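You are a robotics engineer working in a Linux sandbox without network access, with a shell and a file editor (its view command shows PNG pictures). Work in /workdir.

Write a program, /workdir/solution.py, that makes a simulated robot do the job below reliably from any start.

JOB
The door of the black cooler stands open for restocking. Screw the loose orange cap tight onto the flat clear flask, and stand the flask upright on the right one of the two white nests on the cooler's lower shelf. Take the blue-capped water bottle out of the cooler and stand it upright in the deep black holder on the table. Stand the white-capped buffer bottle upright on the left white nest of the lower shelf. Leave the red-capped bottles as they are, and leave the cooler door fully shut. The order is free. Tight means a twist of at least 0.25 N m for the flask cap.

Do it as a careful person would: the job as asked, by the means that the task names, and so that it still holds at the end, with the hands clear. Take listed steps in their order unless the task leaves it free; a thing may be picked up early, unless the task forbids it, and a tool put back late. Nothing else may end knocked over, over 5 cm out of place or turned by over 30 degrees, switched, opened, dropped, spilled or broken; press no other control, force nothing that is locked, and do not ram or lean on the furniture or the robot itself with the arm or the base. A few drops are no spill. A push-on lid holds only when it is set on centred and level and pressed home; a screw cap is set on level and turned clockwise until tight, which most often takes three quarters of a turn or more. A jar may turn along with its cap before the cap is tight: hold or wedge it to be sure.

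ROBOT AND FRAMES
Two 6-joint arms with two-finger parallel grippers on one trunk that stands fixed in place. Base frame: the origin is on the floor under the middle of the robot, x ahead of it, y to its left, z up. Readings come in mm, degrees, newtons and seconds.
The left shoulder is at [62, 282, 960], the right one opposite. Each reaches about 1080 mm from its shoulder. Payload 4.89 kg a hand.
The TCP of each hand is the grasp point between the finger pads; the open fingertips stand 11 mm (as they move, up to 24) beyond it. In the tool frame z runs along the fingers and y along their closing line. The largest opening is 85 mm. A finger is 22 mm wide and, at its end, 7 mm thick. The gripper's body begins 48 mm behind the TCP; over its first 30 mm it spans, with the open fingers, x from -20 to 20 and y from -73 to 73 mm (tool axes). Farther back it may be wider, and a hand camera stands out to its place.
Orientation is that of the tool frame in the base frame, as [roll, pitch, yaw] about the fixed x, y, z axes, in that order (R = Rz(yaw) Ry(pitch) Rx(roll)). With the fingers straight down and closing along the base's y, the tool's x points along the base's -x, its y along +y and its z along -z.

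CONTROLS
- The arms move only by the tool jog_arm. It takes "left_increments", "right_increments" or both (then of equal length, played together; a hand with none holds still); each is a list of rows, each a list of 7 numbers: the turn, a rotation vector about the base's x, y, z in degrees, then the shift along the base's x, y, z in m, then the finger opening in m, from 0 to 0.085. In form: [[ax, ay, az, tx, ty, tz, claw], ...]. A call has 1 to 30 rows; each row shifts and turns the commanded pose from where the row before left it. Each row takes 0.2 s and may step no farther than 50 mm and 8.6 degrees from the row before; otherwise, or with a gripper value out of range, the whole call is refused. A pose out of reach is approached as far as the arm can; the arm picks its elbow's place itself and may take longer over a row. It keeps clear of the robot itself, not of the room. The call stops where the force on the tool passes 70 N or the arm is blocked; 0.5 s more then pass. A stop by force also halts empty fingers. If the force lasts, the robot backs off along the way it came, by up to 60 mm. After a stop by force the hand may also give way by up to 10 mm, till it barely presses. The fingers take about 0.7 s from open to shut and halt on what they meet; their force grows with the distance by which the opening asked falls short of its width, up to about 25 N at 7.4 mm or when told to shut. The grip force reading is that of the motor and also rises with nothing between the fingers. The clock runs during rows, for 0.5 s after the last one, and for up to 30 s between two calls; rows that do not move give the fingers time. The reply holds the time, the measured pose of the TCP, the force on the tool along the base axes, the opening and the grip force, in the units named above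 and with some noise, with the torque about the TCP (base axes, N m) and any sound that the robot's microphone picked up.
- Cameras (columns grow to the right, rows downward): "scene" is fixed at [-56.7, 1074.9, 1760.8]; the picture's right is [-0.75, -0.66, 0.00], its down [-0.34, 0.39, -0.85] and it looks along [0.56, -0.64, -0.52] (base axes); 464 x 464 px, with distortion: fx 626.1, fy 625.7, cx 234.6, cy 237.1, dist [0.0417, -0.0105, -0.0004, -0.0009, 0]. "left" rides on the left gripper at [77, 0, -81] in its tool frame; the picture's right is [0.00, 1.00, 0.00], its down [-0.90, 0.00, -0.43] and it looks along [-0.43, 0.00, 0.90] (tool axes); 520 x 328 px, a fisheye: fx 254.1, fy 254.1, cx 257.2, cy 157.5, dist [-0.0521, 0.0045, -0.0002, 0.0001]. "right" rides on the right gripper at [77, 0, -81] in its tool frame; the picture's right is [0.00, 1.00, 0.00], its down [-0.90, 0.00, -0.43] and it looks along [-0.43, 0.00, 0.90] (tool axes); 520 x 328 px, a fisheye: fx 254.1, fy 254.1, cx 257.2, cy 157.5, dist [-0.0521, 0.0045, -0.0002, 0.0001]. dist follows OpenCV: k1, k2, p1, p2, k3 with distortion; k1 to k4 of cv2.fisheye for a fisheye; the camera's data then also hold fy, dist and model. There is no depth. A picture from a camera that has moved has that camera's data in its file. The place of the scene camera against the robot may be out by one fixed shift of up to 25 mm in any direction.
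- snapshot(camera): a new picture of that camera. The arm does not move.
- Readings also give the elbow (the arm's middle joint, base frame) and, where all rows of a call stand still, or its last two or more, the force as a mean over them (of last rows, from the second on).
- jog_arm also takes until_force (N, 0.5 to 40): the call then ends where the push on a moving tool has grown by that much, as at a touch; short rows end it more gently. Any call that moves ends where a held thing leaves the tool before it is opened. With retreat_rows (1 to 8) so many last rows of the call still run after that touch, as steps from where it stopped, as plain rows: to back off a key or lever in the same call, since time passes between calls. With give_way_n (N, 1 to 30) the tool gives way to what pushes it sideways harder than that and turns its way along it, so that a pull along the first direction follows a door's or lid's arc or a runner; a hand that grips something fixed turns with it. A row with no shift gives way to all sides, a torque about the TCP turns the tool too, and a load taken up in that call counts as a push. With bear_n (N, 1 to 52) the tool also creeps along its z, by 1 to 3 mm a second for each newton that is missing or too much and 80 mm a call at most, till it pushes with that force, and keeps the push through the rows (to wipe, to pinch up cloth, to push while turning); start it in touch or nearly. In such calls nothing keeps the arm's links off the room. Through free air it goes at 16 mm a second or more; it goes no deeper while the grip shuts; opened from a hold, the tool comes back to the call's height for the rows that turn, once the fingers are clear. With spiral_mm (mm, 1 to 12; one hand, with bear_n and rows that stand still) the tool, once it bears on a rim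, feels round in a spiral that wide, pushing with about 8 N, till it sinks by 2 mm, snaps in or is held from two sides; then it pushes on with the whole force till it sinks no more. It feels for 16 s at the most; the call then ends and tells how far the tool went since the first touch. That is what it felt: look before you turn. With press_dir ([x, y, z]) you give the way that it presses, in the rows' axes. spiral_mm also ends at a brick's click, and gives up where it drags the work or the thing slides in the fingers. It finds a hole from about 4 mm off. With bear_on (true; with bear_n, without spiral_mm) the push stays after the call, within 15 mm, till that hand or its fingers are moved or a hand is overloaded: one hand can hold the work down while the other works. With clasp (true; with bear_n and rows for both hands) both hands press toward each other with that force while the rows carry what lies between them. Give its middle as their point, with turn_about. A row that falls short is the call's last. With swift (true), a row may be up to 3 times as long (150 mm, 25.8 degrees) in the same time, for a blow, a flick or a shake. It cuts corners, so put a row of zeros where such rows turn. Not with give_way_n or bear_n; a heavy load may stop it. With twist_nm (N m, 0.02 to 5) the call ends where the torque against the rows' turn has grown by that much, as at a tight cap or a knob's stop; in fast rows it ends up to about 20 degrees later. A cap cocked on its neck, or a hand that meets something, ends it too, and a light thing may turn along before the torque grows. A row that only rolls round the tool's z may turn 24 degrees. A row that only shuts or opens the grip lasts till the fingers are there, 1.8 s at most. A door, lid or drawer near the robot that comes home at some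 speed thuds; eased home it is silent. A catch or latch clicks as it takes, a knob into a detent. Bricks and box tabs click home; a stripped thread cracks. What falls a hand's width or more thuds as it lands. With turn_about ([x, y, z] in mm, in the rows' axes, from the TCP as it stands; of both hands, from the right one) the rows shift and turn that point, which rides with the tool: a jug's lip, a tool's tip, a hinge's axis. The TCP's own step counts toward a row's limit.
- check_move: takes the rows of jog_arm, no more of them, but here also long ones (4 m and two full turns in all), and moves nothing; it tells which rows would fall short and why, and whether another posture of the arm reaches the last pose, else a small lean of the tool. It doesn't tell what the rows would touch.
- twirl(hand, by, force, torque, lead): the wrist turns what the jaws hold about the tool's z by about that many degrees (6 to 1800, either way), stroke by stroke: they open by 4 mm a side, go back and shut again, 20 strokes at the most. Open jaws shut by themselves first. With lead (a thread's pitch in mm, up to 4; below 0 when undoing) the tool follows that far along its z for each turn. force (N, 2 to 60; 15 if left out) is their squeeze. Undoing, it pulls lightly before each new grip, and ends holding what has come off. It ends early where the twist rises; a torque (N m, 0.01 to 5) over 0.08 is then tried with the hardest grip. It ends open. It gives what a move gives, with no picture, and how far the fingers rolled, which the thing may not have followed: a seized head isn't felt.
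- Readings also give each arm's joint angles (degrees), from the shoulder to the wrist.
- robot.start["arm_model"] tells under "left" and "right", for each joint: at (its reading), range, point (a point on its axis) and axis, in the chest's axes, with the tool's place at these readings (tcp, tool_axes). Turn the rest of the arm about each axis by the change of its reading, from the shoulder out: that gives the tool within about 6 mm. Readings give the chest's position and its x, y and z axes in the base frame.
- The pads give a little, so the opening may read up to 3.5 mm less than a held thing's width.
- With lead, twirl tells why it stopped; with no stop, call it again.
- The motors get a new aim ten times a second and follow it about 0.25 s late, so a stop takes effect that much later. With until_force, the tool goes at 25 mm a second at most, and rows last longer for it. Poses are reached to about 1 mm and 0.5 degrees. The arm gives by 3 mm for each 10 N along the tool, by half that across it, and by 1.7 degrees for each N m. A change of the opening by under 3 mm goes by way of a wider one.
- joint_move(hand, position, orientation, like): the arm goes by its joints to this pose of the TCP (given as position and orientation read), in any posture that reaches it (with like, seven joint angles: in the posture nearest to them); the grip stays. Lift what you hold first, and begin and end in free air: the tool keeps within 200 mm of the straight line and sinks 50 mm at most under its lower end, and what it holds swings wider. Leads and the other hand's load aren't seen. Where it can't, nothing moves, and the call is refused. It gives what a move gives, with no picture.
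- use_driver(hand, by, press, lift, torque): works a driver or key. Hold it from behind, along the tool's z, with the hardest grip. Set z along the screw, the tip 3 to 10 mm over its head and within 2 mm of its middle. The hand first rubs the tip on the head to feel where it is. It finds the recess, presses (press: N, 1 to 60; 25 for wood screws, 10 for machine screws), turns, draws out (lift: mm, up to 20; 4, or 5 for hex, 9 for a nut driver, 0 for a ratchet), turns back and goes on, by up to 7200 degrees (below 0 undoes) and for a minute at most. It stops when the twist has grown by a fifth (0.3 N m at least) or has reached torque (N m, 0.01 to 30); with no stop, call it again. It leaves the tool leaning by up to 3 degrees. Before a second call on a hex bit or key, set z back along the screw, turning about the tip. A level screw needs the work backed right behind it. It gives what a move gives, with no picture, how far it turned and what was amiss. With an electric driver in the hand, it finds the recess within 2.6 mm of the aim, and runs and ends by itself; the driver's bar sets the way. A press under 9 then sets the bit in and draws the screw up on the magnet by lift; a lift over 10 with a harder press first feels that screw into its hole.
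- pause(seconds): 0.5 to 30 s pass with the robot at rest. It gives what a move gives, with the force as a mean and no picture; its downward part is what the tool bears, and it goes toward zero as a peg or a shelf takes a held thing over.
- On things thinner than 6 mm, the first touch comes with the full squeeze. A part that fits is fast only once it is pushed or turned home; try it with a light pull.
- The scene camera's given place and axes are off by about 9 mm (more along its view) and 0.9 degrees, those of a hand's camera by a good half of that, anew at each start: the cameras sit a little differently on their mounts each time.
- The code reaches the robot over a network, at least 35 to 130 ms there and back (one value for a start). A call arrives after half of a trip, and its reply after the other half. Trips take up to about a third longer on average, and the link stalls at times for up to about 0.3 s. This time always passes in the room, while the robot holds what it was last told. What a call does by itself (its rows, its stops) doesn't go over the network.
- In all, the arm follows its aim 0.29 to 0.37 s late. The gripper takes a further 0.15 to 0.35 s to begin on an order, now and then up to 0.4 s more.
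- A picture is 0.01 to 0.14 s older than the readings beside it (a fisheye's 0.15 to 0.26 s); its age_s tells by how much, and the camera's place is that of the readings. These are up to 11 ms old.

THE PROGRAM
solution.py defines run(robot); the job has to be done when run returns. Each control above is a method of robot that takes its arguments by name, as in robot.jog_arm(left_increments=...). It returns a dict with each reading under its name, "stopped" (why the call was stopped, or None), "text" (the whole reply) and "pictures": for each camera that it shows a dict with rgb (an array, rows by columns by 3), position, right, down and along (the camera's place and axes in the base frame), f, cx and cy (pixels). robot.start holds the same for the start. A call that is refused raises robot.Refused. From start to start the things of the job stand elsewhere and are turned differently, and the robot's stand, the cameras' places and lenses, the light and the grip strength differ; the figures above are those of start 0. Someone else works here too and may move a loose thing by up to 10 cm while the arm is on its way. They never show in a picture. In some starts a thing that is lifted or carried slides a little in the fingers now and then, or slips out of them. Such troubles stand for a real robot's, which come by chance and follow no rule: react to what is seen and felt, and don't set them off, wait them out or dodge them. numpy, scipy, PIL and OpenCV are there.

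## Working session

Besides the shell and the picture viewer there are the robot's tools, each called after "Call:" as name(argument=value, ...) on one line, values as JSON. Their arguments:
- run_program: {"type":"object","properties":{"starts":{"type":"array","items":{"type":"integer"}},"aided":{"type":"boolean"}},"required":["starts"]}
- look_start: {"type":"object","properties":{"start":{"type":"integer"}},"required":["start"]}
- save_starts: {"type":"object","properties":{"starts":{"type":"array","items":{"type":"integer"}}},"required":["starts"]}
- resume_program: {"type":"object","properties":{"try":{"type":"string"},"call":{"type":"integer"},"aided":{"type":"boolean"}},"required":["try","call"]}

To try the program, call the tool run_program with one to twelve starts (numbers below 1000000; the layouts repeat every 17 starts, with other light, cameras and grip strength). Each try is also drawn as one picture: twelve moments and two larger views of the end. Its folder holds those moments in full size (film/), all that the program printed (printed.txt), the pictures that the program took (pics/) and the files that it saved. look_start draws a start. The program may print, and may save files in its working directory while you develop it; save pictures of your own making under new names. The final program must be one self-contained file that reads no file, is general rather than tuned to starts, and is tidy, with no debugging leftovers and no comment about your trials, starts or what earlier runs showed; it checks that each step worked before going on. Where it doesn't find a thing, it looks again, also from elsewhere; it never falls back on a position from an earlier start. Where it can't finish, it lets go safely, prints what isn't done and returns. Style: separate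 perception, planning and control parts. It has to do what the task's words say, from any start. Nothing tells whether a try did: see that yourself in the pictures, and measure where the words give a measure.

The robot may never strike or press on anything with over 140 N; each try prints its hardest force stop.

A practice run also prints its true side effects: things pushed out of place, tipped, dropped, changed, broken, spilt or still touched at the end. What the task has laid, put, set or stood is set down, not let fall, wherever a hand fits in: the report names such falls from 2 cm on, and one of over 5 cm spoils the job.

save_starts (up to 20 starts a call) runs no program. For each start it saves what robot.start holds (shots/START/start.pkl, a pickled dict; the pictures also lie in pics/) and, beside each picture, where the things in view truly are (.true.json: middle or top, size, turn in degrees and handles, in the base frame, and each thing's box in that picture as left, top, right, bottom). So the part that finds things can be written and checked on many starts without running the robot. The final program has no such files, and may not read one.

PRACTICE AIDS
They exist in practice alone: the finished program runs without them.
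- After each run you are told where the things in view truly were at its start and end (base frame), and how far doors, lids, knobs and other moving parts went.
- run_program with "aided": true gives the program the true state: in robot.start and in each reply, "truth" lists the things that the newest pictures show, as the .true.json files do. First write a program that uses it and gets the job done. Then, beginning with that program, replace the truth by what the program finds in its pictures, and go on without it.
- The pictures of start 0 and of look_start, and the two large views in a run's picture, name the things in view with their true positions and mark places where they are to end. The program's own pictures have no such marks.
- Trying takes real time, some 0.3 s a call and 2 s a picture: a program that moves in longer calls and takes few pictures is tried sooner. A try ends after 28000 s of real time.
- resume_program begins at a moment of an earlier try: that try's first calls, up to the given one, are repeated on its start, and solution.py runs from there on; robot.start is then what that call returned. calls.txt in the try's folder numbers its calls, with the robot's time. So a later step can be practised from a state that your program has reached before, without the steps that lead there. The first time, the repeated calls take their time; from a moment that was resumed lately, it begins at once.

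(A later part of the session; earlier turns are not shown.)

```bash
cd /workdir; wc -l src/*.py; cat src/p0_head.py src/p1_perception.py
```

```text
  125 src/p0_head.py
  512 src/p1_perception.py
  393 src/p2_planning.py
  134 src/p3_control.py
  366 src/p4_job.py
 1530 total
"""Cap the flask, restock the cooler and shut its door.

Parts: geometry, perception (edge models fitted to hand-camera pictures), planning
(kinematics and clearance), control (checked moves) and the job itself.
Lengths are in mm and angles in degrees, in the robot's base frame unless noted.
"""
from collections import namedtuple
from contextlib import suppress
from copy import copy
from functools import cached_property, partial

import cv2
import numpy as np
from scipy.spatial.transform import Rotation

# ======================================================================================
# Geometry
# ======================================================================================

EX, EY, EZ = np.eye(3)

TABLE_Z = 800.0
SHELF_Z, NEST_Z = 1001.0, 1015.0
HOLDER_FLOOR = 6.0
CAP_RADIUS, CAP_HEIGHT = 14.5, 17.0
FLASK_HEIGHT, BOTTLE_HEIGHT, BOTTLE_RADIUS = 156.0, 179.0, 37.0

# The bench frame rides with the furniture; it equals the base frame when the robot
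# stands at its nominal place.
LEFT_NEST = np.array([800.0, 0.0, NEST_Z])
RIGHT_NEST = np.array([800.0, -135.0, NEST_Z])
DOOR_HINGE = np.array([666.0, -341.0, 0.0])
DOOR_LENGTH = 575.0


class Unfinished(Exception):
    """A step cannot be completed."""


def turn(axis, angle):
    """Rotation matrix about a unit axis."""
    x, y, z = axis
    cross = np.array([[0, -z, y], [z, 0, -x], [-y, x, 0]])
    angle = np.radians(angle)
    return np.eye(3) + np.sin(angle) * cross + (1 - np.cos(angle)) * cross @ cross


def heading(vector):
    return np.degrees(np.arctan2(vector[1], vector[0]))


def wrap(angle, period=360.0):
    return (angle + period / 2) % period - period / 2


def unit(vectors):
    return vectors / (np.linalg.norm(vectors, axis=-1, keepdims=True) + 1e-12)


def rotation_between(start, end):
    """Rotation vector, in degrees, that takes one orientation to another."""
    return Rotation.from_matrix(end @ start.T).as_rotvec(degrees=True)


def pointing(azimuth, pitch, roll=0.0):
    """Tool axes with the fingers along an azimuth, pitched down; roll 0 has the camera on top."""
    level = np.array([[0.0, 0, 1], [0, -1, 0], [1, 0, 0]])
    return turn(EZ, azimuth) @ turn(EY, pitch) @ level @ turn(EZ, roll)


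def downward(yaw):
    """Tool axes with the fingers straight down; the camera faces along the yaw."""
    return pointing(yaw, 90, 180)


class Pose:
    """A position with axes (the columns of a rotation matrix)."""

    def __init__(self, position, axes=np.eye(3)):
        self.position = np.array(position, float)
        self.axes = np.array(axes, float)

    def __matmul__(self, other):
        return Pose(self.outward(other.position), self.axes @ other.axes)

    def inverse(self):
        return Pose(-self.position @ self.axes, self.axes.T)

    def outward(self, points):
        return np.asarray(points) @ self.axes.T + self.position

    def inward(self, points):
        return (np.asarray(points) - self.position) @ self.axes

    def shifted(self, shift):
        return Pose(self.position + shift, self.axes)

    def turned(self, axis, angle, pivot):
        rotation = turn(axis, angle)
        return Pose(pivot + rotation @ (self.position - pivot), rotation @ self.axes)

    def at_height(self, z):
        return Pose((*self.position[:2], z), self.axes)

    def distance(self, other):
        return np.linalg.norm(self.position - other.position)

    @property
    def yaw(self):
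        return heading(self.axes[:, 0])

    @property
    def tilt(self):
        return np.degrees(np.arccos(np.clip(self.axes[2, 2], -1, 1)))


def upright(position, yaw=0.0):
    return Pose(position, turn(EZ, yaw))


def fingertip_reach(opening):
    """How far the fingertips stand beyond the TCP."""
    return 24.0 - 13.0 * (max(opening, 0.0) / 85.0) ** 3


# ======================================================================================
# Perception
# ======================================================================================

# Picture channels. An outline is expected to be higher inside than outside in its channel.
LIGHT, SLATE, ORANGE, BLUE = range(4)
CLEAR_EDGE = np.array([2.0, 4.0, 4.0, 4.0])
EDGE_BLEED = 0.3  # pixels by which blur widens an outline

Part = namedtuple("Part", "vertices channel")
Edges = namedtuple("Edges", "points tangents channels")
Freedom = namedtuple("Freedom", "axis pivot spread")
Match = namedtuple("Match", "pose quality")
Load = namedtuple("Load", "thing in_hand width")


def round_part(channel, *rings):
    """A convex solid of revolution from (radius, height) rings."""
    angles = np.linspace(0, 2 * np.pi, 48, endpoint=False)
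    return Part(np.array([(r * np.cos(a), r * np.sin(a), z) for r, z in rings for a in angles]),
                channel)


def block_part(channel, *levels, corner=1.0, middle=(0, 0, 0)):
    """A convex solid from (length, width, height) rectangles with rounded corners."""
    angles = np.radians([quarter + a for quarter in (0, 90, 180, 270) for a in (1, 30, 60, 89)])
    around = np.column_stack([np.cos(angles), np.sin(angles)])
    rings = []
    for length, width, z in levels:
        radius = min(corner, width / 2)
        ring = np.sign(around) * (length / 2 - radius, width / 2 - radius) + radius * around
        rings.append(np.column_stack([ring, np.full(len(ring), z)]))
    return Part(np.vstack(rings) + middle, channel)


# A shape is a tuple of convex parts, origin under its middle; earlier parts hide later ones.
LOOSE_CAP = (round_part(ORANGE, (14.3, 0.3), (14.7, 15.2), (13.4, 17)),)
COLLAR = (round_part(ORANGE, (14.3, 136.8), (14.4, 138.6)),)
SEATED_TOP = (round_part(ORANGE, (13.9, 136.5), (14.5, 147), (14.4, 160.3), (13.7, 161.8)),)
SCREWED_TOP = (round_part(ORANGE, (13.9, 136.5), (14.5, 144), (14.4, 157.1), (13.7, 158.6)),)
FLASK_BODY = block_part(LIGHT, (81.2, 37.8, 0.7), (81.4, 38.8, 91.6), (25, 10.5, 131), corner=9.0)
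BOTTLE_CAP_RINGS = ((20.1, 159.1), (20.2, 177), (19.2, 178.5))
BLUE_TOP = (round_part(BLUE, (19.7, 153.5), *BOTTLE_CAP_RINGS),)
WHITE_TOP = (round_part(LIGHT, *BOTTLE_CAP_RINGS),)
BOTTLE_BODY = round_part(LIGHT, (34.2, 0), (36.6, 4), (36.6, 121), (17.5, 152.6))
HOLDER = (block_part(SLATE, (139.2, 97, 1), (140.2, 95.5, 31.4)),)
NESTS = tuple(block_part(LIGHT, (140.8, 97.2, -5.2), (139.2, 98.7, -1.4), middle=nest - LEFT_NEST)
              for nest in (LEFT_NEST, RIGHT_NEST))
DOOR_RAIL = (block_part(SLATE, (520, 42, 820), (520, 42, 872), middle=(310, -13, 0)),)


def outline(shape, eye, count=40):
    """Points along the silhouettes of a shape as seen from an eye in the shape's frame."""
    found, nearer = [], []
    for part in shape:
        along = unit(part.vertices.mean(0) - eye)
        right = unit(np.cross(along, EX if abs(along[0]) < 0.7 else EY))
        basis = np.column_stack([right, np.cross(along, right), along])

        def flatten(points, basis=basis):
            local = (points - eye) @ basis
            return (1000 * local[:, :2] / np.maximum(local[:, 2:], 1.0)).astype(np.float32)

        flat = flatten(part.vertices)
        order = cv2.convexHull(flat, returnPoints=False)[:, 0]
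        ring = part.vertices[np.append(order, order[0])]
        spans = np.linalg.norm(np.diff(flat[np.append(order, order[0])], axis=0), axis=1)
        marks = np.append(0, np.cumsum(spans))
        stops = (np.arange(count) + 0.5) * marks[-1] / count
        side = np.searchsorted(marks, stops) - 1
        steps = ring[side + 1] - ring[side]
        points = ring[side] + steps * ((stops - marks[side]) / spans[side])[:, None]
        shown = np.ones(count, bool)
        for cover, cover_flatten in nearer:
            shown &= [cv2.pointPolygonTest(cover, tuple(map(float, p)), True) < -8
                      for p in cover_flatten(points)]
        nearer.append((flat[order], flatten))
        found.append((points[shown], unit(steps[shown]), np.full(shown.sum(), part.channel)))
    return Edges(*map(np.concatenate, zip(*found)))


class Mount:
    """The correction from a hand camera's stated place to its true one."""

    def __init__(self):
        self.error = np.zeros(6)

    @property
    def pose(self):
        return Pose(self.error[:3], Rotation.from_rotvec(self.error[3:], degrees=True).as_matrix())


class View:
    """One fisheye picture with the pose of the hand that took it."""

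    def __init__(self, picture, hand, opening, mount):
        self.rgb = np.asarray(picture["rgb"], np.float32)
        self.stated = Pose(picture["position"],
                           np.column_stack([picture[key] for key in ("right", "down", "along")]))
        self.focal = np.array([picture["f"], picture["fy"]])
        self.centre = np.array([picture["cx"], picture["cy"]])
        self.distortion = np.array(picture["dist"][:4])
        self.hand, self.opening, self.mount = hand, opening, mount
        self._slopes = {}

    @property
    def camera(self):
        return self.stated @ self.mount.pose

    def _stretch(self, angle):
        square = angle * angle
        k1, k2, k3, k4 = self.distortion
        return 1 + square * (k1 + square * (k2 + square * (k3 + square * k4)))

    def project(self, points):
        local = self.camera.inward(points)
        radius = np.hypot(local[..., 0], local[..., 1]) + 1e-9
        angle = np.minimum(np.arctan2(radius, local[..., 2]), 1.6)
        scale = angle * self._stretch(angle) / radius
        return local[..., :2] * scale[..., None] * self.focal + self.centre

    @cached_property
    def channels(self):
        light = 60 * np.log(self.rgb.mean(2) + 15)
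        blueness = 180 * np.log((self.rgb[..., 2] + 15) / (self.rgb[..., 0] + 15))
        slate = cv2.GaussianBlur(blueness - 0.4 * light, (0, 0), 0.8)
        red, green, blue = np.moveaxis(25 * np.sqrt(self.rgb + 5), -1, 0)
        orange = np.minimum(red - green, np.maximum(3 * (green - blue), 0) + 10)
        return np.stack([light, slate, orange, blue - red])

    def slopes(self, blur):
        """Channel gradients, as rise per blur width: [channel, row, column, direction]."""
        if blur not in self._slopes:
            smooth = [cv2.GaussianBlur(c, (0, 0), blur) for c in self.channels]
            self._slopes[blur] = np.stack([np.stack(np.gradient(c)[::-1], -1) for c in smooth]) * max(blur, 1)
        return self._slopes[blur]

    @cached_property
    def lens_area(self):
        rows, columns = np.indices(self.rgb.shape[:2])
        inside = np.hypot(columns - self.centre[0], rows - self.centre[1]) < self.rgb.shape[1] / 2 - 8
        inside[:3], inside[-3:], inside[:, :3], inside[:, -3:] = False, False, False, False
        return inside

    @cached_property
    def free_area(self):
        """The part of the picture that the gripper does not cover."""
        tip, gap = fingertip_reach(self.opening), self.opening / 2
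        blocks = [((12, gap - 1, gap + 10, tip + 1), (12, gap - 1, gap + 18, tip - 40)),
                  ((19, gap - 2, gap + 22, tip - 42), (20, 0, 62, -72))]
        solids = [self.hand.outward([(sign * x, side * y, z) for x, inner, outer, z in block
                                     for sign in (-1, 1) for y in (inner, outer)])
                  for side in (-1, 1) for block in blocks]
        return self.lens_area & ~self._covered(solids)

    def _covered(self, solids):
        mask = np.zeros(self.rgb.shape[:2], np.uint8)
        for corners in solids:
            if self.camera.inward(corners)[:, 2].min() > 0:
                cv2.fillConvexPoly(mask, cv2.convexHull(self.project(corners).astype(np.int32)), 1)
        return cv2.dilate(mask, np.ones((5, 5), np.uint8)).astype(bool)

    def behind(self, covers):
        """The same view without the parts that some (shape, pose) covers hide."""
        view = copy(self)
        view.free_area = self.free_area & ~self._covered(
            [pose.outward(part.vertices) for shape, pose in covers for part in shape])
        return view

    def cells(self, pixels, in_hand=False):
        """Rows and columns of pixels, and which of them can be seen."""
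        height, width = self.rgb.shape[:2]
        rows = np.clip(np.rint(pixels[..., 1]), 0, height - 1).astype(int)
        columns = np.clip(np.rint(pixels[..., 0]), 0, width - 1).astype(int)
        return rows, columns, (self.lens_area if in_hand else self.free_area)[rows, columns]

    def trace(self, shape, pose):
        """A shape's outline in the base frame, with its pixels, inward normals and channels."""
        edges = outline(shape, pose.inward(self.camera.position))
        points = pose.outward(edges.points)
        pixels = self.project(points)
        run = unit(self.project(pose.outward(edges.points + 0.1 * edges.tangents)) - pixels)
        return points, pixels, np.column_stack([-run[:, 1], run[:, 0]]), edges.channels


def edge_offsets(view, shape, pose, reach, in_hand=False):
    """Where the picture's edges lie relative to a shape's outline.

    Returns the outline points, the pixels that each moves along its normal per mm, the
    offsets in pixels and the strengths of the edges (0 to 1, NaN where hidden).
    """
    points, pixels, normals, channels = view.trace(shape, pose)
    steps = np.arange(-reach - 0.5, reach + 0.51, 0.25)
    line = (pixels[:, None] + steps[:, None] * normals[:, None]).astype(np.float32)
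    rise = np.zeros(line.shape[:2])
    for channel in np.unique(channels):
        rows = channels == channel
        slope = cv2.remap(view.slopes(0.7)[channel], line[rows, :, 0], line[rows, :, 1], cv2.INTER_CUBIC)
        rise[rows] = (slope * normals[rows, None]).sum(-1) / CLEAR_EDGE[channel]
    before, middle, after = rise[:, :-4], rise[:, 2:-2], rise[:, 4:]
    peaks = np.where((middle >= rise[:, 1:-3]) & (middle >= rise[:, 3:-1]) & (middle > 0), middle, 0)
    best = (np.sqrt(peaks) * np.exp(-0.5 * (steps[2:-2] / reach) ** 2)).argmax(1)
    pick = np.arange(len(best)), best
    curve = np.minimum(before[pick] - 2 * middle[pick] + after[pick], -1e-6)
    between = np.clip(0.25 * (before[pick] - after[pick]) / curve, -0.25, 0.25)
    offsets = steps[2:-2][best] + between + EDGE_BLEED
    strengths = np.where(view.cells(pixels, in_hand)[2], np.tanh(peaks[pick]) ** 2, np.nan)
    rates = np.column_stack([((view.project(points + 0.1 * e) - pixels) * normals).sum(1) / 0.1
                             for e in np.eye(3)])
    return points, rates, offsets, strengths


def quality(views, shape, pose, in_hand=False):
    """The share of a shape's outline that lies on edges in the pictures."""
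    hits, seen, total = 0.0, 0, 0
    for view in views:
        _, _, offsets, strengths = edge_offsets(view, shape, pose, 2.0, in_hand)
        hits += np.nansum(strengths * np.exp(-0.5 * (offsets / 1.2) ** 2))
        seen, total = seen + np.isfinite(strengths).sum(), max(total, len(offsets))
    return hits / max(seen, 0.6 * total)


def standing(pose, oblong=False):
    """The ways in which a thing can move on a level surface."""
    shifts = [Freedom(EX, None, 30.0), Freedom(EY, None, 30.0)]
    return shifts + [Freedom(EZ, pose.position, 20.0)] * oblong


def _motion_rates(points, rates, freedoms):
    return np.column_stack([rates @ axis if pivot is None else
                            (rates * np.cross(np.radians(axis), points - pivot)).sum(1)
                            for axis, pivot, _ in freedoms])


def adjust(targets, reaches=(5, 3, 2, 1.5), calibrate=False, in_hand=False):
    """Fits (views, shape, pose, freedoms) targets to their pictures and returns the poses.

    With calibrate, the camera mount is fitted along with them.
    """
    poses = [target[2] for target in targets]
    starts = np.cumsum([6] + [len(target[3]) for target in targets])
    mount = targets[0][0][0].mount
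    mount_spread = [6.0] * 3 + [0.7] * 3 if calibrate else [1e-4] * 6
    stiffness = 1 / np.square(mount_spread + [f.spread for target in targets for f in target[3]])
    moved = np.zeros(starts[-1])
    moved[:6] = mount.error * calibrate
    for reach in reaches:
        blocks = []
        for (views, shape, _, freedoms), pose, start in zip(targets, poses, starts):
            for view in views:
                points, rates, offsets, strengths = edge_offsets(view, shape, pose, reach, in_hand)
                camera = view.camera
                mount_freedoms = [Freedom(axis, pivot, 0) for pivot in (None, camera.position)
                                  for axis in camera.axes.T]
                rows = np.zeros((len(points), starts[-1]))
                rows[:, :6] = -_motion_rates(points, rates, mount_freedoms)
                rows[:, start:start + len(freedoms)] = _motion_rates(points, rates, freedoms)
                blocks.append((rows, offsets, np.nan_to_num(strengths)))
        rows, offsets, strengths = map(np.concatenate, zip(*blocks))
        step = np.zeros(starts[-1])
        for tolerance in (reach, reach / 2, reach / 3):
            weights = strengths / (1 + ((offsets - rows @ step) / tolerance) ** 2) ** 2
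            step = np.linalg.solve(rows.T @ (rows * weights[:, None]) + np.diag(stiffness),
                                   rows.T @ (weights * offsets) - stiffness * moved)
        moved += step
        if calibrate:
            mount.error = moved[:6].copy()
        for index, (target, start) in enumerate(zip(targets, starts)):
            for (axis, pivot, _), amount in zip(target[3], step[start:]):
                pose = poses[index]
                poses[index] = pose.shifted(amount * axis) if pivot is None else pose.turned(axis, amount, pivot)
    return poses


def scan(views, shape, pose, shifts, step, in_hand=False):
    """Scores a shape at a pose moved by each of many shifts, which lie a step apart."""
    hits, seen, total = np.zeros(len(shifts)), np.zeros(len(shifts)), 0
    for view in views:
        points, _, normals, channels = view.trace(shape, pose)
        spacing = step * view.focal[0] / np.linalg.norm(points - view.camera.position, axis=1).min()
        slopes = view.slopes(1.5 if spacing < 4 else 2.5 if spacing < 7 else 4.0)
        rows, columns, shown = view.cells(view.project(points + shifts[:, None]), in_hand)
        rise = (slopes[channels, rows, columns] * normals).sum(-1) / CLEAR_EDGE[channels]
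        hits += (np.tanh(np.maximum(rise, 0) / 1.5) * shown).sum(1)
        seen, total = seen + shown.sum(1), total + len(points)
    return hits / np.maximum(seen, 0.6 * total)


def grid(first, second, radius, step):
    ticks = np.arange(-radius, radius + 0.1, step)
    return np.array([a * first + b * second for a in ticks for b in ticks])


def search(views, shape, guesses, radius=24.0, oblong=False, keep=4):
    """The best match of a standing thing within a radius of any of the guessed poses."""
    shifts = grid(EX, EY, radius, 4.0)
    ranked = []
    for guess in guesses:
        scores = scan(views, shape, guess, shifts, 4.0)
        ranked.append(Match(guess.shifted(shifts[scores.argmax()]), scores.max()))
    matches = []
    for pose, _ in sorted(ranked, key=lambda match: -match.quality)[:keep]:
        pose, = adjust([(views, shape, pose, standing(pose, oblong))])
        matches.append(Match(pose, quality(views, shape, pose)))
    return max(matches, key=lambda match: match.quality)


def tiles(frame, x_range, y_range, z, yaws=(0,)):
    """Guesses that cover an area of a level surface."""
    return [frame @ upright((x, y, z), yaw) for yaw in yaws
            for x in np.arange(x_range[0] + 24, x_range[1] + 24, 48)
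            for y in np.arange(y_range[0] + 24, y_range[1] + 24, 48)]


def share_in_view(view, shape, pose):
    return view.cells(view.trace(shape, pose)[1])[2].mean()


class Thing:
    """A loose thing: its coloured top, its body, its solid blocks and its last seen pose."""

    def __init__(self, name, top, body, blocks, grip_width=None, oblong=False):
        self.name, self.top, self.body, self.blocks = name, top, body, blocks
        self.grip_width, self.oblong = grip_width, oblong
        self.pose = None

    @property
    def shape(self):
        return self.top + self.body


class Scene:
    """What is known of the room; kept up to date from the left hand's pictures."""

    def __init__(self):
        bottle = [(74, 74, 140, 37), (42, 42, BOTTLE_HEIGHT, 21)]
        self.cap = Thing("orange cap", LOOSE_CAP, (), [(29, 29, CAP_HEIGHT, 14.5)], 28.3)
        self.flask = Thing("flask", COLLAR, (FLASK_BODY,),
                           [(82, 39, 105, 9), (52, 29, 125, 9), (29, 29, 160, 14.5)], 38.7, oblong=True)
        self.water = Thing("water bottle", BLUE_TOP, (BOTTLE_BODY,), bottle, 72.5)
        self.buffer = Thing("buffer bottle", WHITE_TOP, (BOTTLE_BODY,), bottle, 72.5)
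        self.holder = Thing("black holder", (), HOLDER, [(140, 98, 42, 1)], oblong=True)
        self.things = [self.cap, self.flask, self.water, self.buffer, self.holder]
        self.bench = None
        self.door_angle = None

    def in_cooler(self, position):
        x, y, _ = self.bench.inward(position)
        return x > 690 and y < 210

    def seat(self, thing):
        """Where a thing is to stand in the end."""
        if thing is self.water:
            return self.holder.pose.shifted(HOLDER_FLOOR * EZ)
        return self.bench @ Pose(RIGHT_NEST if thing is self.flask else LEFT_NEST)

    def is_seated(self, thing):
        return thing.pose is not None and thing.pose.distance(self.seat(thing)) < 20

    def find_bench(self, views):
        """Finds the furniture from the two nests of the lower shelf."""
        guesses = tiles(Pose((0, 0, 0)), (680, 920), (-120, 170), NEST_Z, (0, -5, 5))
        pose, match = search(views, NESTS, guesses, oblong=True)
        if match > 0.45:
            self.bench = pose @ Pose(-LEFT_NEST)
        return match > 0.45

    def door(self, angle):
        """The door's frame: x runs from the hinge to the free edge, y points outward."""
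        return self.bench @ upright(DOOR_HINGE, 90 + angle)

    def find_door(self, views):
        angles = np.arange(0.0, 121.0)
        scores = [scan(views, DOOR_RAIL, self.door(a), np.zeros((1, 3)), 8.0)[0] for a in angles]
        if max(scores) > 0.22:
            self.door_angle = angles[np.argmax(scores)]
        return max(scores) > 0.22

    def calibrate(self, cooler_views, table_views):
        """Finds the things on the table and fits the camera mount to all that was seen."""
        cap = search(table_views, LOOSE_CAP, self.table_tiles()).pose
        adjust([(table_views, LOOSE_CAP, cap, standing(cap))], (16, 12, 8, 5, 3, 2), calibrate=True)
        things = [thing for thing in (self.cap, self.flask, self.buffer, self.holder)
                  if self.find(thing, table_views, self.table_tiles())]
        if len(things) < 3:
            table_views[0].mount.error = np.zeros(6)
            return False
        nests = search(cooler_views, NESTS, [self.bench @ Pose(LEFT_NEST)], oblong=True).pose
        targets = [(table_views, t.shape, t.pose, standing(t.pose, t.oblong)) for t in things]
        *poses, nests = adjust(targets + [(cooler_views, NESTS, nests, standing(nests, True))],
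                               (4, 3, 2, 1.5, 1.5), calibrate=True)
        for thing, pose in zip(things, poses):
            thing.pose = pose
        self.bench = nests @ Pose(-LEFT_NEST)
        return True

    def table_tiles(self):
        return tiles(self.bench, (600, 1030), (240, 720), TABLE_Z)

    def cooler_tiles(self):
        return [guess for z in (NEST_Z, SHELF_Z) for guess in tiles(self.bench, (735, 925), (-220, 120), z)]

    def _uncovered(self, thing, view):
        """A view without the parts where other things stand before a thing."""
        if thing.pose is None:
            return view
        eye = view.camera.position[:2]
        reach = np.inf if thing is self.holder else np.linalg.norm(thing.pose.position[:2] - eye)
        return view.behind([(other.shape, other.pose) for other in self.things
                            if other not in (thing, self.holder) and other.pose is not None
                            and np.linalg.norm(other.pose.position[:2] - eye) < reach])

    def find(self, thing, views, guesses, radius=24.0):
        """Looks for a thing near the guessed poses and notes where it stands."""
        if thing is self.holder:
            return self._find_holder([self._uncovered(thing, view) for view in views], guesses, radius)
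        match = search(views, thing.shape if thing is self.buffer else thing.top, guesses, radius)
        if thing.oblong and match.quality >= 0.6:
            turned = [upright(match.pose.position, yaw) for yaw in range(0, 180, 6)]
            as_guessed = search(views, thing.shape, [match.pose], 0.0, oblong=True)
            match = search(views, thing.shape, turned, 0.0, oblong=True)
            if len(guesses) == 1 and as_guessed.quality > max(match.quality - 0.12, 0.6):
                match = as_guessed
        if match.quality >= 0.6:
            thing.pose = match.pose
        return match.quality >= 0.6

    def _find_holder(self, views, guesses, radius):
        yaw = (self.holder.pose or self.bench).yaw
        near = len(guesses) == 1
        for turns in ([0],) if near else ([0], range(-80, 91, 10)):
            turned = [upright(guess.position, yaw + angle) for guess in guesses for angle in turns]
            match = search(views, HOLDER, turned, radius, oblong=True)
            if match.quality >= (0.4 if near else 0.52):
                self.holder.pose = match.pose
                return True
        return False

    def confirm(self, thing, view):
        """Whether a thing still stands where it was last seen; refines its pose if so."""
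        return thing.pose is not None and self.find(thing, [view], [thing.pose], 8.0)

    def _faces_cooler(self, view):
        return self.in_cooler(view.hand.outward((0, 0, 260)))

    def track(self, thing, view):
        """Finds a thing at its last place or anywhere on the surface that the view faces."""
        return self.confirm(thing, view) or self.find(
            thing, [view], self.cooler_tiles() if self._faces_cooler(view) else self.table_tiles())

    def should_show(self, thing, view):
        return share_in_view(self._uncovered(thing, view), thing.shape, thing.pose) > 0.7

    def watch(self, view, besides=None):
        """Follows the bystanders that should be in a picture; tells whether one was moved."""
        moved = False
        for thing in self.things:
            last = thing.pose
            if thing is besides or last is None or self.in_cooler(last.position) != self._faces_cooler(view):
                continue
            if not self.should_show(thing, view):
                continue
            if not self.confirm(thing, view):
                self.find(thing, [view], tiles(last, (-120, 120), (-120, 120), 0))
            if thing.pose.distance(last) > 6:
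                moved = True
            else:
                thing.pose = last
        return moved


def measure_in_hand(view, load):
    """The load as its coloured top shows it; unchanged unless it has slid in the fingers.

    A thing slides along its axis and swivels about the line between the finger pads.
    """
    hand, top = view.hand, load.thing.top
    expected, middle = hand @ load.in_hand, top[0].vertices.mean(0)
    closing, along = hand.axes[:, 1], expected.axes[:, 2]
    across = unit(np.cross(closing, along))
    grip = expected.outward(expected.inward(hand.position) * EZ)
    room = (expected.outward(middle) - grip) @ along + 30
    shifts = grid(along, across, 15.0, 1.5)
    guesses = [expected.shifted(-slide * along) for slide in np.arange(0, max(room, 15), 14)]
    freedoms = [Freedom(along, None, 10.0), Freedom(across, None, 6.0), Freedom(closing, None, 1.0)]
    matches = []
    for guess in guesses:
        pose = guess.shifted(shifts[scan([view], top, guess, shifts, 1.5, in_hand=True).argmax()])
        for reaches in ((8, 5, 3), (4, 3, 2, 1.5)):
            lever = pose.outward(middle) - grip
            if lever @ along > 35:
                swivel = np.degrees(np.arcsin(np.cross(pose.axes[:, 2], unit(lever)) @ closing))
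                pose = pose.turned(closing, swivel, pose.outward(middle))
            pose, = adjust([([view], top, pose, freedoms)], reaches, in_hand=True)
        matches.append(Match(pose, quality([view], top, pose, in_hand=True)))
    pose, match = max(matches, key=lambda match: match.quality)
    slide = hand.axes.T @ (pose.outward(middle) - expected.outward(middle))
    if match < 0.45 or np.hypot(slide[0], slide[2]) < (5.5 if load.thing.body else 3.0):
        return load
    return load._replace(in_hand=(hand.inverse() @ pose).shifted(-slide[1] * EY))


def measure_hanging(view, load):
    """The flask that hangs by its cap, as its body shows it; None if that is not seen."""
    pose, body = view.hand @ load.in_hand, load.thing.body
    axis, pivot = pose.axes[:, 2], pose.outward((0, 0, FLASK_HEIGHT))
    turned = [pose.turned(axis, angle, pivot) for angle in range(-90, 90, 3)]
    pose = max(turned, key=lambda guess: scan([view], body, guess, np.zeros((1, 3)), 4.0)[0])
    freedoms = [Freedom(axis, pivot, 20.0), Freedom(view.hand.axes[:, 1], pivot, 1.0),
                Freedom(view.hand.axes[:, 0], pivot, 1.0)]
    pose, = adjust([([view], body, pose, freedoms)], (8, 5, 3, 2, 1.5))
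    return load._replace(in_hand=view.hand.inverse() @ pose) if quality([view], body, pose) > 0.45 else None
```

```bash
cd /workdir; cat src/p2_planning.py
```

```text
# ======================================================================================
# Planning
# ======================================================================================

# The arms are mirror images. Joints are listed as read; the third reading is always 0.
JOINT_RANGE = np.array([(-170, 170), (-95, 112), (-90, 90), (2, 164), (-66, 273), (-170, 170), (-175, 175)])
ARM_BASE = np.array([60.0, 420.0, 960.0])
UPPER_ARM, FOREARM, WRIST_OFFSET, WRIST_LENGTH, TOOL_LENGTH = 425.0, 392.0, 134.0, 100.0, 242.0
FLANGE_AXES = np.array([[-1.0, 0, 0], [0, 0, -1], [0, -1, 0]])
MIRROR = {"left": np.eye(3), "right": np.diag([1.0, -1.0, 1.0])}

# Fixed obstacles as (low corner, high corner); things rest on the first two.
BENCH_BLOCKS = {
    "table": ((588, -450, 0), (1300, 1500, TABLE_Z)),
    "lower shelf": ((718, -300, 995), (1250, 190, NEST_Z)),
    "upper shelf": ((718, -300, 1306), (1250, 190, 1318)),
    "cooler left": ((698, 188, 800), (1250, 230, 1720)),
    "cooler right": ((698, -340, 800), (1250, -295, 1720)),
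    "cooler base": ((698, -340, 800), (1250, 230, 890)),
    "red bottle": ((863, 108, 1000), (937, 182, 1185)),
    "incubator": ((590, 736, 800), (1300, 1500, 1800)),
    "incubator door": ((533, 718, 835), (595, 1500, 1800)),
}
ROBOT_BLOCKS = (((-160, -560, 640), (162, 560, 800)), ((-110, -30, 800), (-50, 30, 1500)),
                ((-110, -70, 1420), (40, 70, 1530)))
DOOR_BLOCKS = (((0, -32, 820), (578, 2, 1720)), ((520, 0, 890), (552, 45, 1030)))

OPEN = 85.0
HOVER_Z = 1030.0  # a downward hand clears everything on the table
TRAVEL_Z = 1140.0  # a level hand and its load clear everything on the table
AMPLE_CLEARANCE, LEAST_CLEARANCE = 25.0, -6.0
FIRST_TURN = 168.0
HOOK_TILT = 14.0

# The hands meet behind the mast, where the cooler's door is not in the way.
MEETING = Pose((-340, 180, 1020), pointing(80, 0, 180))
LEFT_FOLDED = np.array([0, -44, 0, 114, 70, 90, 0])
LEFT_BEHIND = np.array([145, -44, 0, 114, 70, 90, 0])
RIGHT_FOLDED = np.array([-10, -48, 0, 108, 60, 90, -10])
RIGHT_BEHIND = np.array([138, -48, 0, 108, 60, 90, 0])
RIGHT_READY = np.array([138, 0, 0, 110, 170, 120, 0])
LEFT_HUB = Pose((500, 430, 1170), downward(0))
LEFT_TUCKED = Pose((270, 290, 1200), downward(0))

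# The left wrist flips over between its downward and its level work.
FLIP_START = Pose((400, 400, 1250), downward(0))
FLIP_JOINTS = ((-30, -35, 0, 115, 40, 25, 0), (-30, -35, 0, 115, 15, -25, 0))
FLIP_END = Pose((480, 330, 1200), pointing(0, 25))

# Where the left camera looks from; all but the first are in the bench frame.
BENCH_LOOKOUTS = [Pose((520, 130, 1250), pointing(-20, 62, 180)), Pose((480, 60, 1270), pointing(-10, 58, 180)),
                  Pose((540, 200, 1230), pointing(-25, 62, 180))]
COOLER_LOOKOUT = Pose((620, -20, 1230), pointing(-10, 70, 180))
COOLER_CORNER = Pose((560, 200, 1230), pointing(-10, 80, 180))
TABLE_LOOKOUTS = [Pose((640, 480, 1150), downward(0)), Pose((760, 520, 1090), downward(-80)),
                  Pose((790, 480, 1080), downward(0)), Pose((770, 460, 1090), downward(90))]
LEVEL_LOOKOUTS = [Pose((590, 400, TRAVEL_Z), pointing(0, 20)), Pose((600, 560, TRAVEL_Z), pointing(0, 20)),
                  Pose((600, 60, TRAVEL_Z), pointing(-15, 10)), Pose((615, -60, TRAVEL_Z), pointing(-5, 10))]
LEFT_ASIDE = Pose((680, 570, TRAVEL_Z), pointing(0, 10))

Block = namedtuple("Block", "pose half rounding kind")
Option = namedtuple("Option", "plan penalty")


def solve_arm(hand, pose, flipped=False):
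    """Joint angles for a tool pose with the elbow up; None when out of reach."""
    mirror = MIRROR[hand]
    axes = mirror @ pose.axes @ mirror
    wrist = mirror @ pose.position - TOOL_LENGTH * axes[:, 2] - ARM_BASE
    radius = np.hypot(*wrist[:2])
    if radius <= WRIST_OFFSET:
        return None
    azimuth = heading(wrist) + np.degrees(np.arcsin(WRIST_OFFSET / radius))
    axes, wrist = turn(EZ, -azimuth) @ axes, turn(EZ, -azimuth) @ wrist
    sign = -1 if flipped else 1
    bend = sign * np.degrees(np.arccos(np.clip(-axes[1, 2], -1, 1)))
    pitch = np.degrees(np.arctan2(-sign * axes[0, 2], -sign * axes[2, 2]))
    x, _, z = wrist - WRIST_LENGTH * turn(EY, pitch)[:, 0]
    cosine = (x * x + z * z - UPPER_ARM ** 2 - FOREARM ** 2) / (2 * UPPER_ARM * FOREARM)
    if abs(cosine) > 1:
        return None
    elbow = np.arccos(cosine)
    lift = np.degrees(np.arctan2(x, z) - np.arctan2(FOREARM * np.sin(elbow), UPPER_ARM + FOREARM * cosine))
    elbow = np.degrees(elbow)
    rest = (turn(EY, pitch) @ turn(EX, bend) @ FLANGE_AXES).T @ axes
    return np.array([wrap(-azimuth), lift, 0, elbow, wrap(lift + elbow - pitch - 103.5) + 103.5, bend,
                     -heading(rest[:, 0])])


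def arm_frames(hand, joints):
    """The tool pose and the points of the arm from the shoulder to the wrist."""
    swivel, pitch = turn(EZ, -joints[0]), turn(EY, joints[1] + joints[3] - joints[4])
    elbow = UPPER_ARM * turn(EY, joints[1])[:, 2]
    wrist = elbow + FOREARM * turn(EY, joints[1] + joints[3])[:, 2]
    points = np.array([-138 * EY, elbow - 138 * EY, elbow - 7 * EY, wrist - 7 * EY, wrist - WRIST_OFFSET * EY,
                       wrist - WRIST_OFFSET * EY + WRIST_LENGTH * pitch[:, 0]]) @ swivel.T + ARM_BASE
    axes = swivel @ pitch @ turn(EX, joints[5]) @ FLANGE_AXES @ turn(EZ, -joints[6])
    mirror = MIRROR[hand]
    return Pose(mirror @ (points[-1] + TOOL_LENGTH * axes[:, 2]), mirror @ axes @ mirror), points @ mirror


def is_downward(pose):
    return pose.axes[2, 2] < -0.8


def held_load(thing, grasp):
    """How a thing will sit in the hand once the fingers have centred and squared it."""
    yaw = thing.pose.yaw if is_downward(grasp) else heading(grasp.axes[:, 2])
    in_hand = grasp.inverse() @ upright(thing.pose.position, yaw)
    return Load(thing, in_hand.shifted(-in_hand.position[1] * EY))


def joint_margin(joints):
    return min((joints - JOINT_RANGE[:, 0]).min(), (JOINT_RANGE[:, 1] - joints).min(), abs(joints[5]) - 10)


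def straight_path(poses, step=45.0, swing=12.0):
    """Poses at short intervals along straight lines through the given ones."""
    path = [poses[0]]
    for start, end in zip(poses, poses[1:]):
        rotation = rotation_between(start.axes, end.axes)
        angle = np.linalg.norm(rotation)
        count = int(np.ceil(max(start.distance(end) / step, angle / swing, 1)))
        path += [Pose(start.position + (end.position - start.position) * share,
                      turn(unit(rotation), angle * share) @ start.axes if angle > 1e-6 else start.axes)
                 for share in np.arange(1, count + 1) / count]
    return path


def joint_path(hand, joint_sets, swing=6.0):
    """Tool poses along straight lines in joint space."""
    return [arm_frames(hand, joints)[0] for start, end in zip(joint_sets, joint_sets[1:])
            for joints in np.linspace(start, end, int(np.abs(np.subtract(end, start)).max() / swing) + 2)[1:]]


def capsules(*items):
    """Rows of (x, y, z, radius) for spheres that fill (start, end, radius, count) capsules."""
    return np.vstack([np.column_stack([np.linspace(start, end, count), np.full(count, radius)])
                      for start, end, radius, count in items])


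def block_between(frame, low, high, kind, rounding=0.0):
    return Block(frame @ Pose(np.add(low, high) / 2), np.subtract(high, low) / 2, rounding, kind)


def block_distance(block, spheres):
    excess = np.abs(block.pose.inward(spheres[:, :3])) - block.half
    flat = excess[:, :2] + block.rounding
    level = np.linalg.norm(np.maximum(flat, 0), axis=1) + np.minimum(flat.max(1), 0) - block.rounding
    apart = np.hypot(np.maximum(level, 0), np.maximum(excess[:, 2], 0))
    return apart + np.minimum(np.maximum(level, excess[:, 2]), 0) - spheres[:, 3]


class Planner:
    """Chooses among ways to do a step by the room that the arm has on each."""

    def __init__(self, scene):
        self.scene = scene

    # ---- clearance ----

    def _blocks(self, besides, with_door):
        scene, origin = self.scene, Pose((0, 0, 0))
        blocks = [block_between(scene.bench, *corners, "support" if index < 2 else "wall")
                  for index, corners in enumerate(BENCH_BLOCKS.values())]
        blocks += [block_between(origin, *corners, "wall") for corners in ROBOT_BLOCKS]
        if with_door:
            blocks += [block_between(scene.door(scene.door_angle), *c, "wall") for c in DOOR_BLOCKS]
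        for thing in scene.things:
            if thing.pose is not None and thing not in besides:
                blocks += [block_between(thing.pose, (-length / 2, -width / 2, 0), (length / 2, width / 2, height),
                                         "support" if thing is scene.holder else "wall", rounding)
                           for length, width, height, rounding in thing.blocks]
        return blocks

    def clearance(self, poses, flipped=False, opening=OPEN, load=None, besides=(), hand="left"):
        """The least room along a path, in mm; very low when a pose is out of reach."""
        tip, finger = fingertip_reach(opening), opening / 2 + 5
        gripper = capsules(((0, -50, -64), (0, 50, -64), 23, 6), ((45, 0, -115), (80, 0, -90), 24, 3),
                           *[((0, side * (finger + 6), -32), (0, side * 52, -50), 15, 2) for side in (-1, 1)])
        tips = capsules(*[((0, side * finger, tip - 9), (0, side * (finger + 4), -20), 11, 3) for side in (-1, 1)])
        carried = np.zeros((0, 4))
        if load:
            length, _, height, _ = load.thing.blocks[0]
            ends = load.in_hand.outward([(0, 0, min(length, height) / 2), (0, 0, max(height - length / 2, 8))])
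            carried = capsules((*ends, length / 2, 3))
        links, fingers, loads, least = [], [], [], np.inf
        for pose in straight_path(poses):
            joints = solve_arm(hand, pose, flipped)
            if joints is None or joint_margin(joints) < 4:
                return -1000.0
            shoulder, elbow, forearm, wrist, knuckle, flange = arm_frames(hand, joints)[1]
            inner = capsules((shoulder, elbow, 56, 8), (elbow, forearm, 60, 3), (forearm, wrist, 44, 12))
            placed = [np.column_stack([pose.outward(s[:, :3]), s[:, 3]]) for s in (gripper, tips, carried)]
            outer = np.vstack([capsules((flange - 20 * pose.axes[:, 2], pose.outward((0, 0, -105)), 41, 7)), placed[0]])
            gaps = np.linalg.norm(inner[:, None, :3] - outer[:, :3], axis=2) - inner[:, None, 3] - outer[:, 3]
            least = min(least, gaps.min() + 15, 3 * joint_margin(joints))
            links += [inner, outer, capsules((wrist, knuckle, 44, 4), (knuckle, flange, 44, 4))]
            fingers.append(placed[1])
            loads.append(placed[2])
        links, fingers, loads = map(np.vstack, (links, fingers, loads))
        everything = np.vstack([links, fingers, loads])
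        for block in self._blocks(besides, with_door=hand == "left"):
            least = min(least, block_distance(block, links if block.kind == "support" else everything).min())
        return least

    @staticmethod
    def choose(options, clearance, what):
        """The plan with the best balance of room and preference."""
        best, best_score = None, -np.inf
        for plan, penalty in sorted(options, key=lambda option: option.penalty):
            if AMPLE_CLEARANCE - penalty <= best_score:
                break
            room = clearance(plan)
            if room >= LEAST_CLEARANCE and min(room, AMPLE_CLEARANCE) - penalty > best_score:
                best, best_score = plan, min(room, AMPLE_CLEARANCE) - penalty
        if best is None:
            raise Unfinished(f"there is no clear way to {what}")
        return best

    # ---- work from above ----

    def cap_grasp(self):
        cap = self.scene.cap
        position = cap.pose.position + 26 * EZ
        options = [Option(Pose(position, downward(yaw)), abs(yaw) / 60) for yaw in range(-150, 181, 10)]
        return self.choose(options, lambda grasp: self.clearance(
            [grasp.at_height(HOVER_Z), grasp], opening=50, besides=[cap]), "pick up the cap")

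    def cap_on_neck(self, yaw, lean, tilt=0.0, slide=0.0, rise=0.0):
        """A pose of the cap over the neck, dipped on its side toward the lean and slid that way."""
        neck = self.scene.flask.pose.position + FLASK_HEIGHT * EZ
        return Pose(neck + slide * lean + rise * EZ, turn(np.cross(EZ, lean), tilt) @ turn(EZ, yaw))

    def hooking(self, load):
        """The cap's yaw and the side to dip, with the fingers closing along the oval neck."""
        flask = self.scene.flask
        grip_yaw = (Pose((0, 0, 0), downward(0)) @ load.in_hand).yaw
        options = [Option((flask.pose.yaw + quarter + grip_yaw, side * flask.pose.axes[:, 0]),
                          abs(wrap(flask.pose.yaw + quarter)) / 60) for quarter in (-90, 90) for side in (-1, 1)]

        def room(plan):
            caps = [self.cap_on_neck(*plan, rise=50), self.cap_on_neck(*plan, HOOK_TILT, 4, 12),
                    self.cap_on_neck(*plan, HOOK_TILT, 4, -6), self.cap_on_neck(*plan, rise=-12)]
            return self.clearance([cap @ load.in_hand.inverse() for cap in caps], opening=29, besides=[flask])

        return self.choose(options, room, "set the cap on the flask")

    def neck_grasp(self, sweep):
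        """A grasp of the cap on the flask that leaves room for a clockwise turn."""
        flask = self.scene.flask
        position = flask.pose.position + 163 * EZ

        def room(grasp):
            path = [grasp.turned(EZ, -angle, position) for angle in np.linspace(0, sweep, 5)]
            rolls = [solve_arm("left", pose) for pose in (path[0], path[-1])]
            if any(roll is None for roll in rolls) or rolls[0][6] < rolls[1][6] - 1:
                return -1000.0
            return self.clearance(path, opening=45, besides=[flask])

        options = [Option(Pose(position, downward(yaw)), abs(yaw - 30) / 60) for yaw in range(-60, 181, 15)]
        return self.choose(options, room, "take hold of the flask's cap")

    def hanging_path(self, low, load):
        """From a pose with the flask on the table up to the hub; the hand keeps its yaw."""
        hub = Pose(LEFT_HUB.position, low.axes)
        options = []
        for rise in (200, 160, 120, 80, 50):
            for side in (0, -70, 70):
                high = Pose(self.scene.bench.outward((660, 450 + side, 1170)), low.axes)
                options.append(Option([low, low.shifted(rise * EZ), high, hub], (200 - rise) / 30 + abs(side) / 35))
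        return self.choose(options, lambda path: self.clearance(path, opening=29, load=load), "lift the flask")

    def meeting(self, load):
        """The left hand's pose with the flask's flats between the right hand's fingers."""
        poses = [upright(MEETING.position - 62 * EZ, heading(MEETING.axes[:, 2]) + half) @ load.in_hand.inverse()
                 for half in (0, 180)]
        return min(poses, key=lambda pose: abs(solve_arm("left", pose)[6] - 70))

    def parking(self, load):
        """The path that stands the flask where a level hand can take it up again."""
        bench, flask = self.scene.bench, self.scene.flask
        options = [Option(bench @ upright((x, y, TABLE_Z), yaw + half),
                          np.hypot(x - 820, y - 440) / 25 + abs(yaw) / 10
                          + abs(wrap(yaw + half + load.in_hand.inverse().yaw - 180)) / 120)
                   for x in (740, 780, 820, 860) for y in range(340, 641, 50)
                   for yaw in (-15, 0, 15) for half in (0, 180)]

        def room(spot):
            try:
                path = self.hanging_path(spot @ load.in_hand.inverse(), load)
            except Unfinished:
                return -1000.0
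            grasp = self._side_pose(flask, spot, wrap(spot.yaw, 180), 15)
            holder = min(block_distance(block, np.array([[*spot.position + 20 * EZ, 45]]))[0]
                         for block in self._blocks([], False)[1:])
            return min(self.clearance(path, opening=29, load=load), holder,
                       self.clearance(self.reach_path(grasp), flipped=True))

        spot = self.choose(options, room, "set the flask down")
        return self.hanging_path(spot @ load.in_hand.inverse(), load)[::-1]

    # ---- work from the side ----

    def _side_pose(self, thing, pose, azimuth, pitch):
        height, short = (85, 12) if thing is self.scene.flask else (100, 2)
        return Pose(pose.position + height * EZ - short * turn(EZ, azimuth)[:, 0], pointing(azimuth, pitch))

    def _outside(self, pose):
        """A pose drawn level out of the cooler, or raised above the table, to travel from."""
        if is_downward(pose):
            return pose.at_height(HOVER_Z)
        if not self.scene.in_cooler(pose.outward((0, 0, 120))):
            return pose.at_height(TRAVEL_Z)
        depth = self.scene.bench.inward(pose.position)[0] - 615
        return pose.shifted(-max(depth, 0) * unit(pose.axes[:, 2] * (1, 1, 0)))

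    def reach_path(self, grasp):
        """The open hand's way from outside to a grasp, with stops to look from."""
        distances = (min(70, (HOVER_Z - grasp.position[2]) / 2),) if is_downward(grasp) else (105, 55)
        stops = [grasp.shifted(-distance * grasp.axes[:, 2]) for distance in distances]
        return [self._outside(stops[0]), *stops, grasp]

    def lift_path(self, grasp):
        """The loaded hand's way from a grasp: grasp, just above, outside."""
        above = grasp.shifted((30 if self.scene.in_cooler(grasp.position) else 60) * EZ)
        return [grasp, above, self._outside(above)]

    def route(self, start, end):
        """The level hand's way between two outside poses, round the cooler's corner."""
        sides = [self.scene.bench.inward(pose.position)[1] > 320 for pose in (start, end)]
        if sides[0] == sides[1]:
            return [start, end]
        pitch = -np.degrees(np.arcsin(end.axes[2, 2]))
        return [start, self.scene.bench @ Pose((590, 320, TRAVEL_Z), pointing(0, pitch)), end]

    def _visit_room(self, grasp, load, besides):
        return min(self.clearance(self.reach_path(grasp), flipped=True, besides=besides),
                   self.clearance(self.lift_path(grasp), True, load.thing.grip_width, load, besides))

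    def side_grasp(self, thing):
        flask = thing is self.scene.flask
        usual = wrap(thing.pose.yaw, 180) if flask else -10 * self.scene.in_cooler(thing.pose.position)
        options = [Option(self._side_pose(thing, thing.pose, usual + swing, 15 if flask else 10),
                          abs(swing) / (1 if flask else 6))
                   for swing in (range(-12, 13, 4) if flask else range(-40, 56, 5))]
        return self.choose(options, lambda grasp: self._visit_room(grasp, held_load(thing, grasp), [thing]),
                           f"pick up the {thing.name}")

    def placing(self, load, seat):
        """The path that stands a load upright on a seat."""
        grip = load.in_hand.inverse()
        grip_azimuth = heading(grip.axes[:, 2])
        usual = -12 * self.scene.in_cooler(seat.position)
        shifts = [(0, 0)] + [(-8, -5), (-14, -8)] * (load.thing is self.scene.flask)
        options = [Option(upright(seat.outward((x, y, 0)), usual + swing - grip_azimuth) @ grip,
                          abs(swing) / 6 - x)
                   for x, y in shifts for swing in range(-24, 37, 3)]
        low = self.choose(options, lambda pose: self._visit_room(pose, load, [load.thing]),
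                          f"set the {load.thing.name} down")
        return self.lift_path(low)[::-1]

    def next_to_carry(self, things):
        """The first of some things that can be both taken and set on its seat."""
        for thing in things:
            try:
                self.placing(held_load(thing, self.side_grasp(thing)), self.scene.seat(thing))
                return thing
            except Unfinished as problem:
                reason = problem
        raise reason

    def holder_lookouts(self, hand, load):
        """Poses from which the holder shows beside the held bottle, best first."""
        holder, pitch = self.scene.holder.pose.position, -np.degrees(np.arcsin(hand.axes[2, 2]))
        poses = [Pose(holder + turn(EZ, azimuth) @ (-ahead, aside, 150), pointing(azimuth, pitch))
                 for aside in (-240, -200, 220) for ahead in (150, 190) for azimuth in (-10, 0, -20)]
        return [pose for pose in poses if self.clearance(
            self.route(hand, pose.at_height(TRAVEL_Z)) + [pose], True, 72, load) > 10]

    # ---- the door ----

    def door_push(self, radius, steer, angle):
        """The right hand's pose with its shut fingertips on the outside of the door."""
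        axes = self.scene.bench.axes @ pointing(10 + steer * angle, 20, 180)
        return Pose(self.scene.door(angle).outward((radius, 2, 1270)) - 24 * axes[:, 2], axes)

    def door_arc(self, start):
        """The pushing hand's pose as a function of the door's angle."""
        options = [Option(partial(self.door_push, radius, steer), (548 - radius) / 4 + (0.3 - steer) * 50)
                   for radius in (548, 525, 500, 450) for steer in (0.3, 0.22, 0.15)]
        return self.choose(options, lambda push: self.clearance(
            [push(angle) for angle in np.linspace(start + 2, 2, 15)], opening=0, hand="right"), "push the door shut")
```

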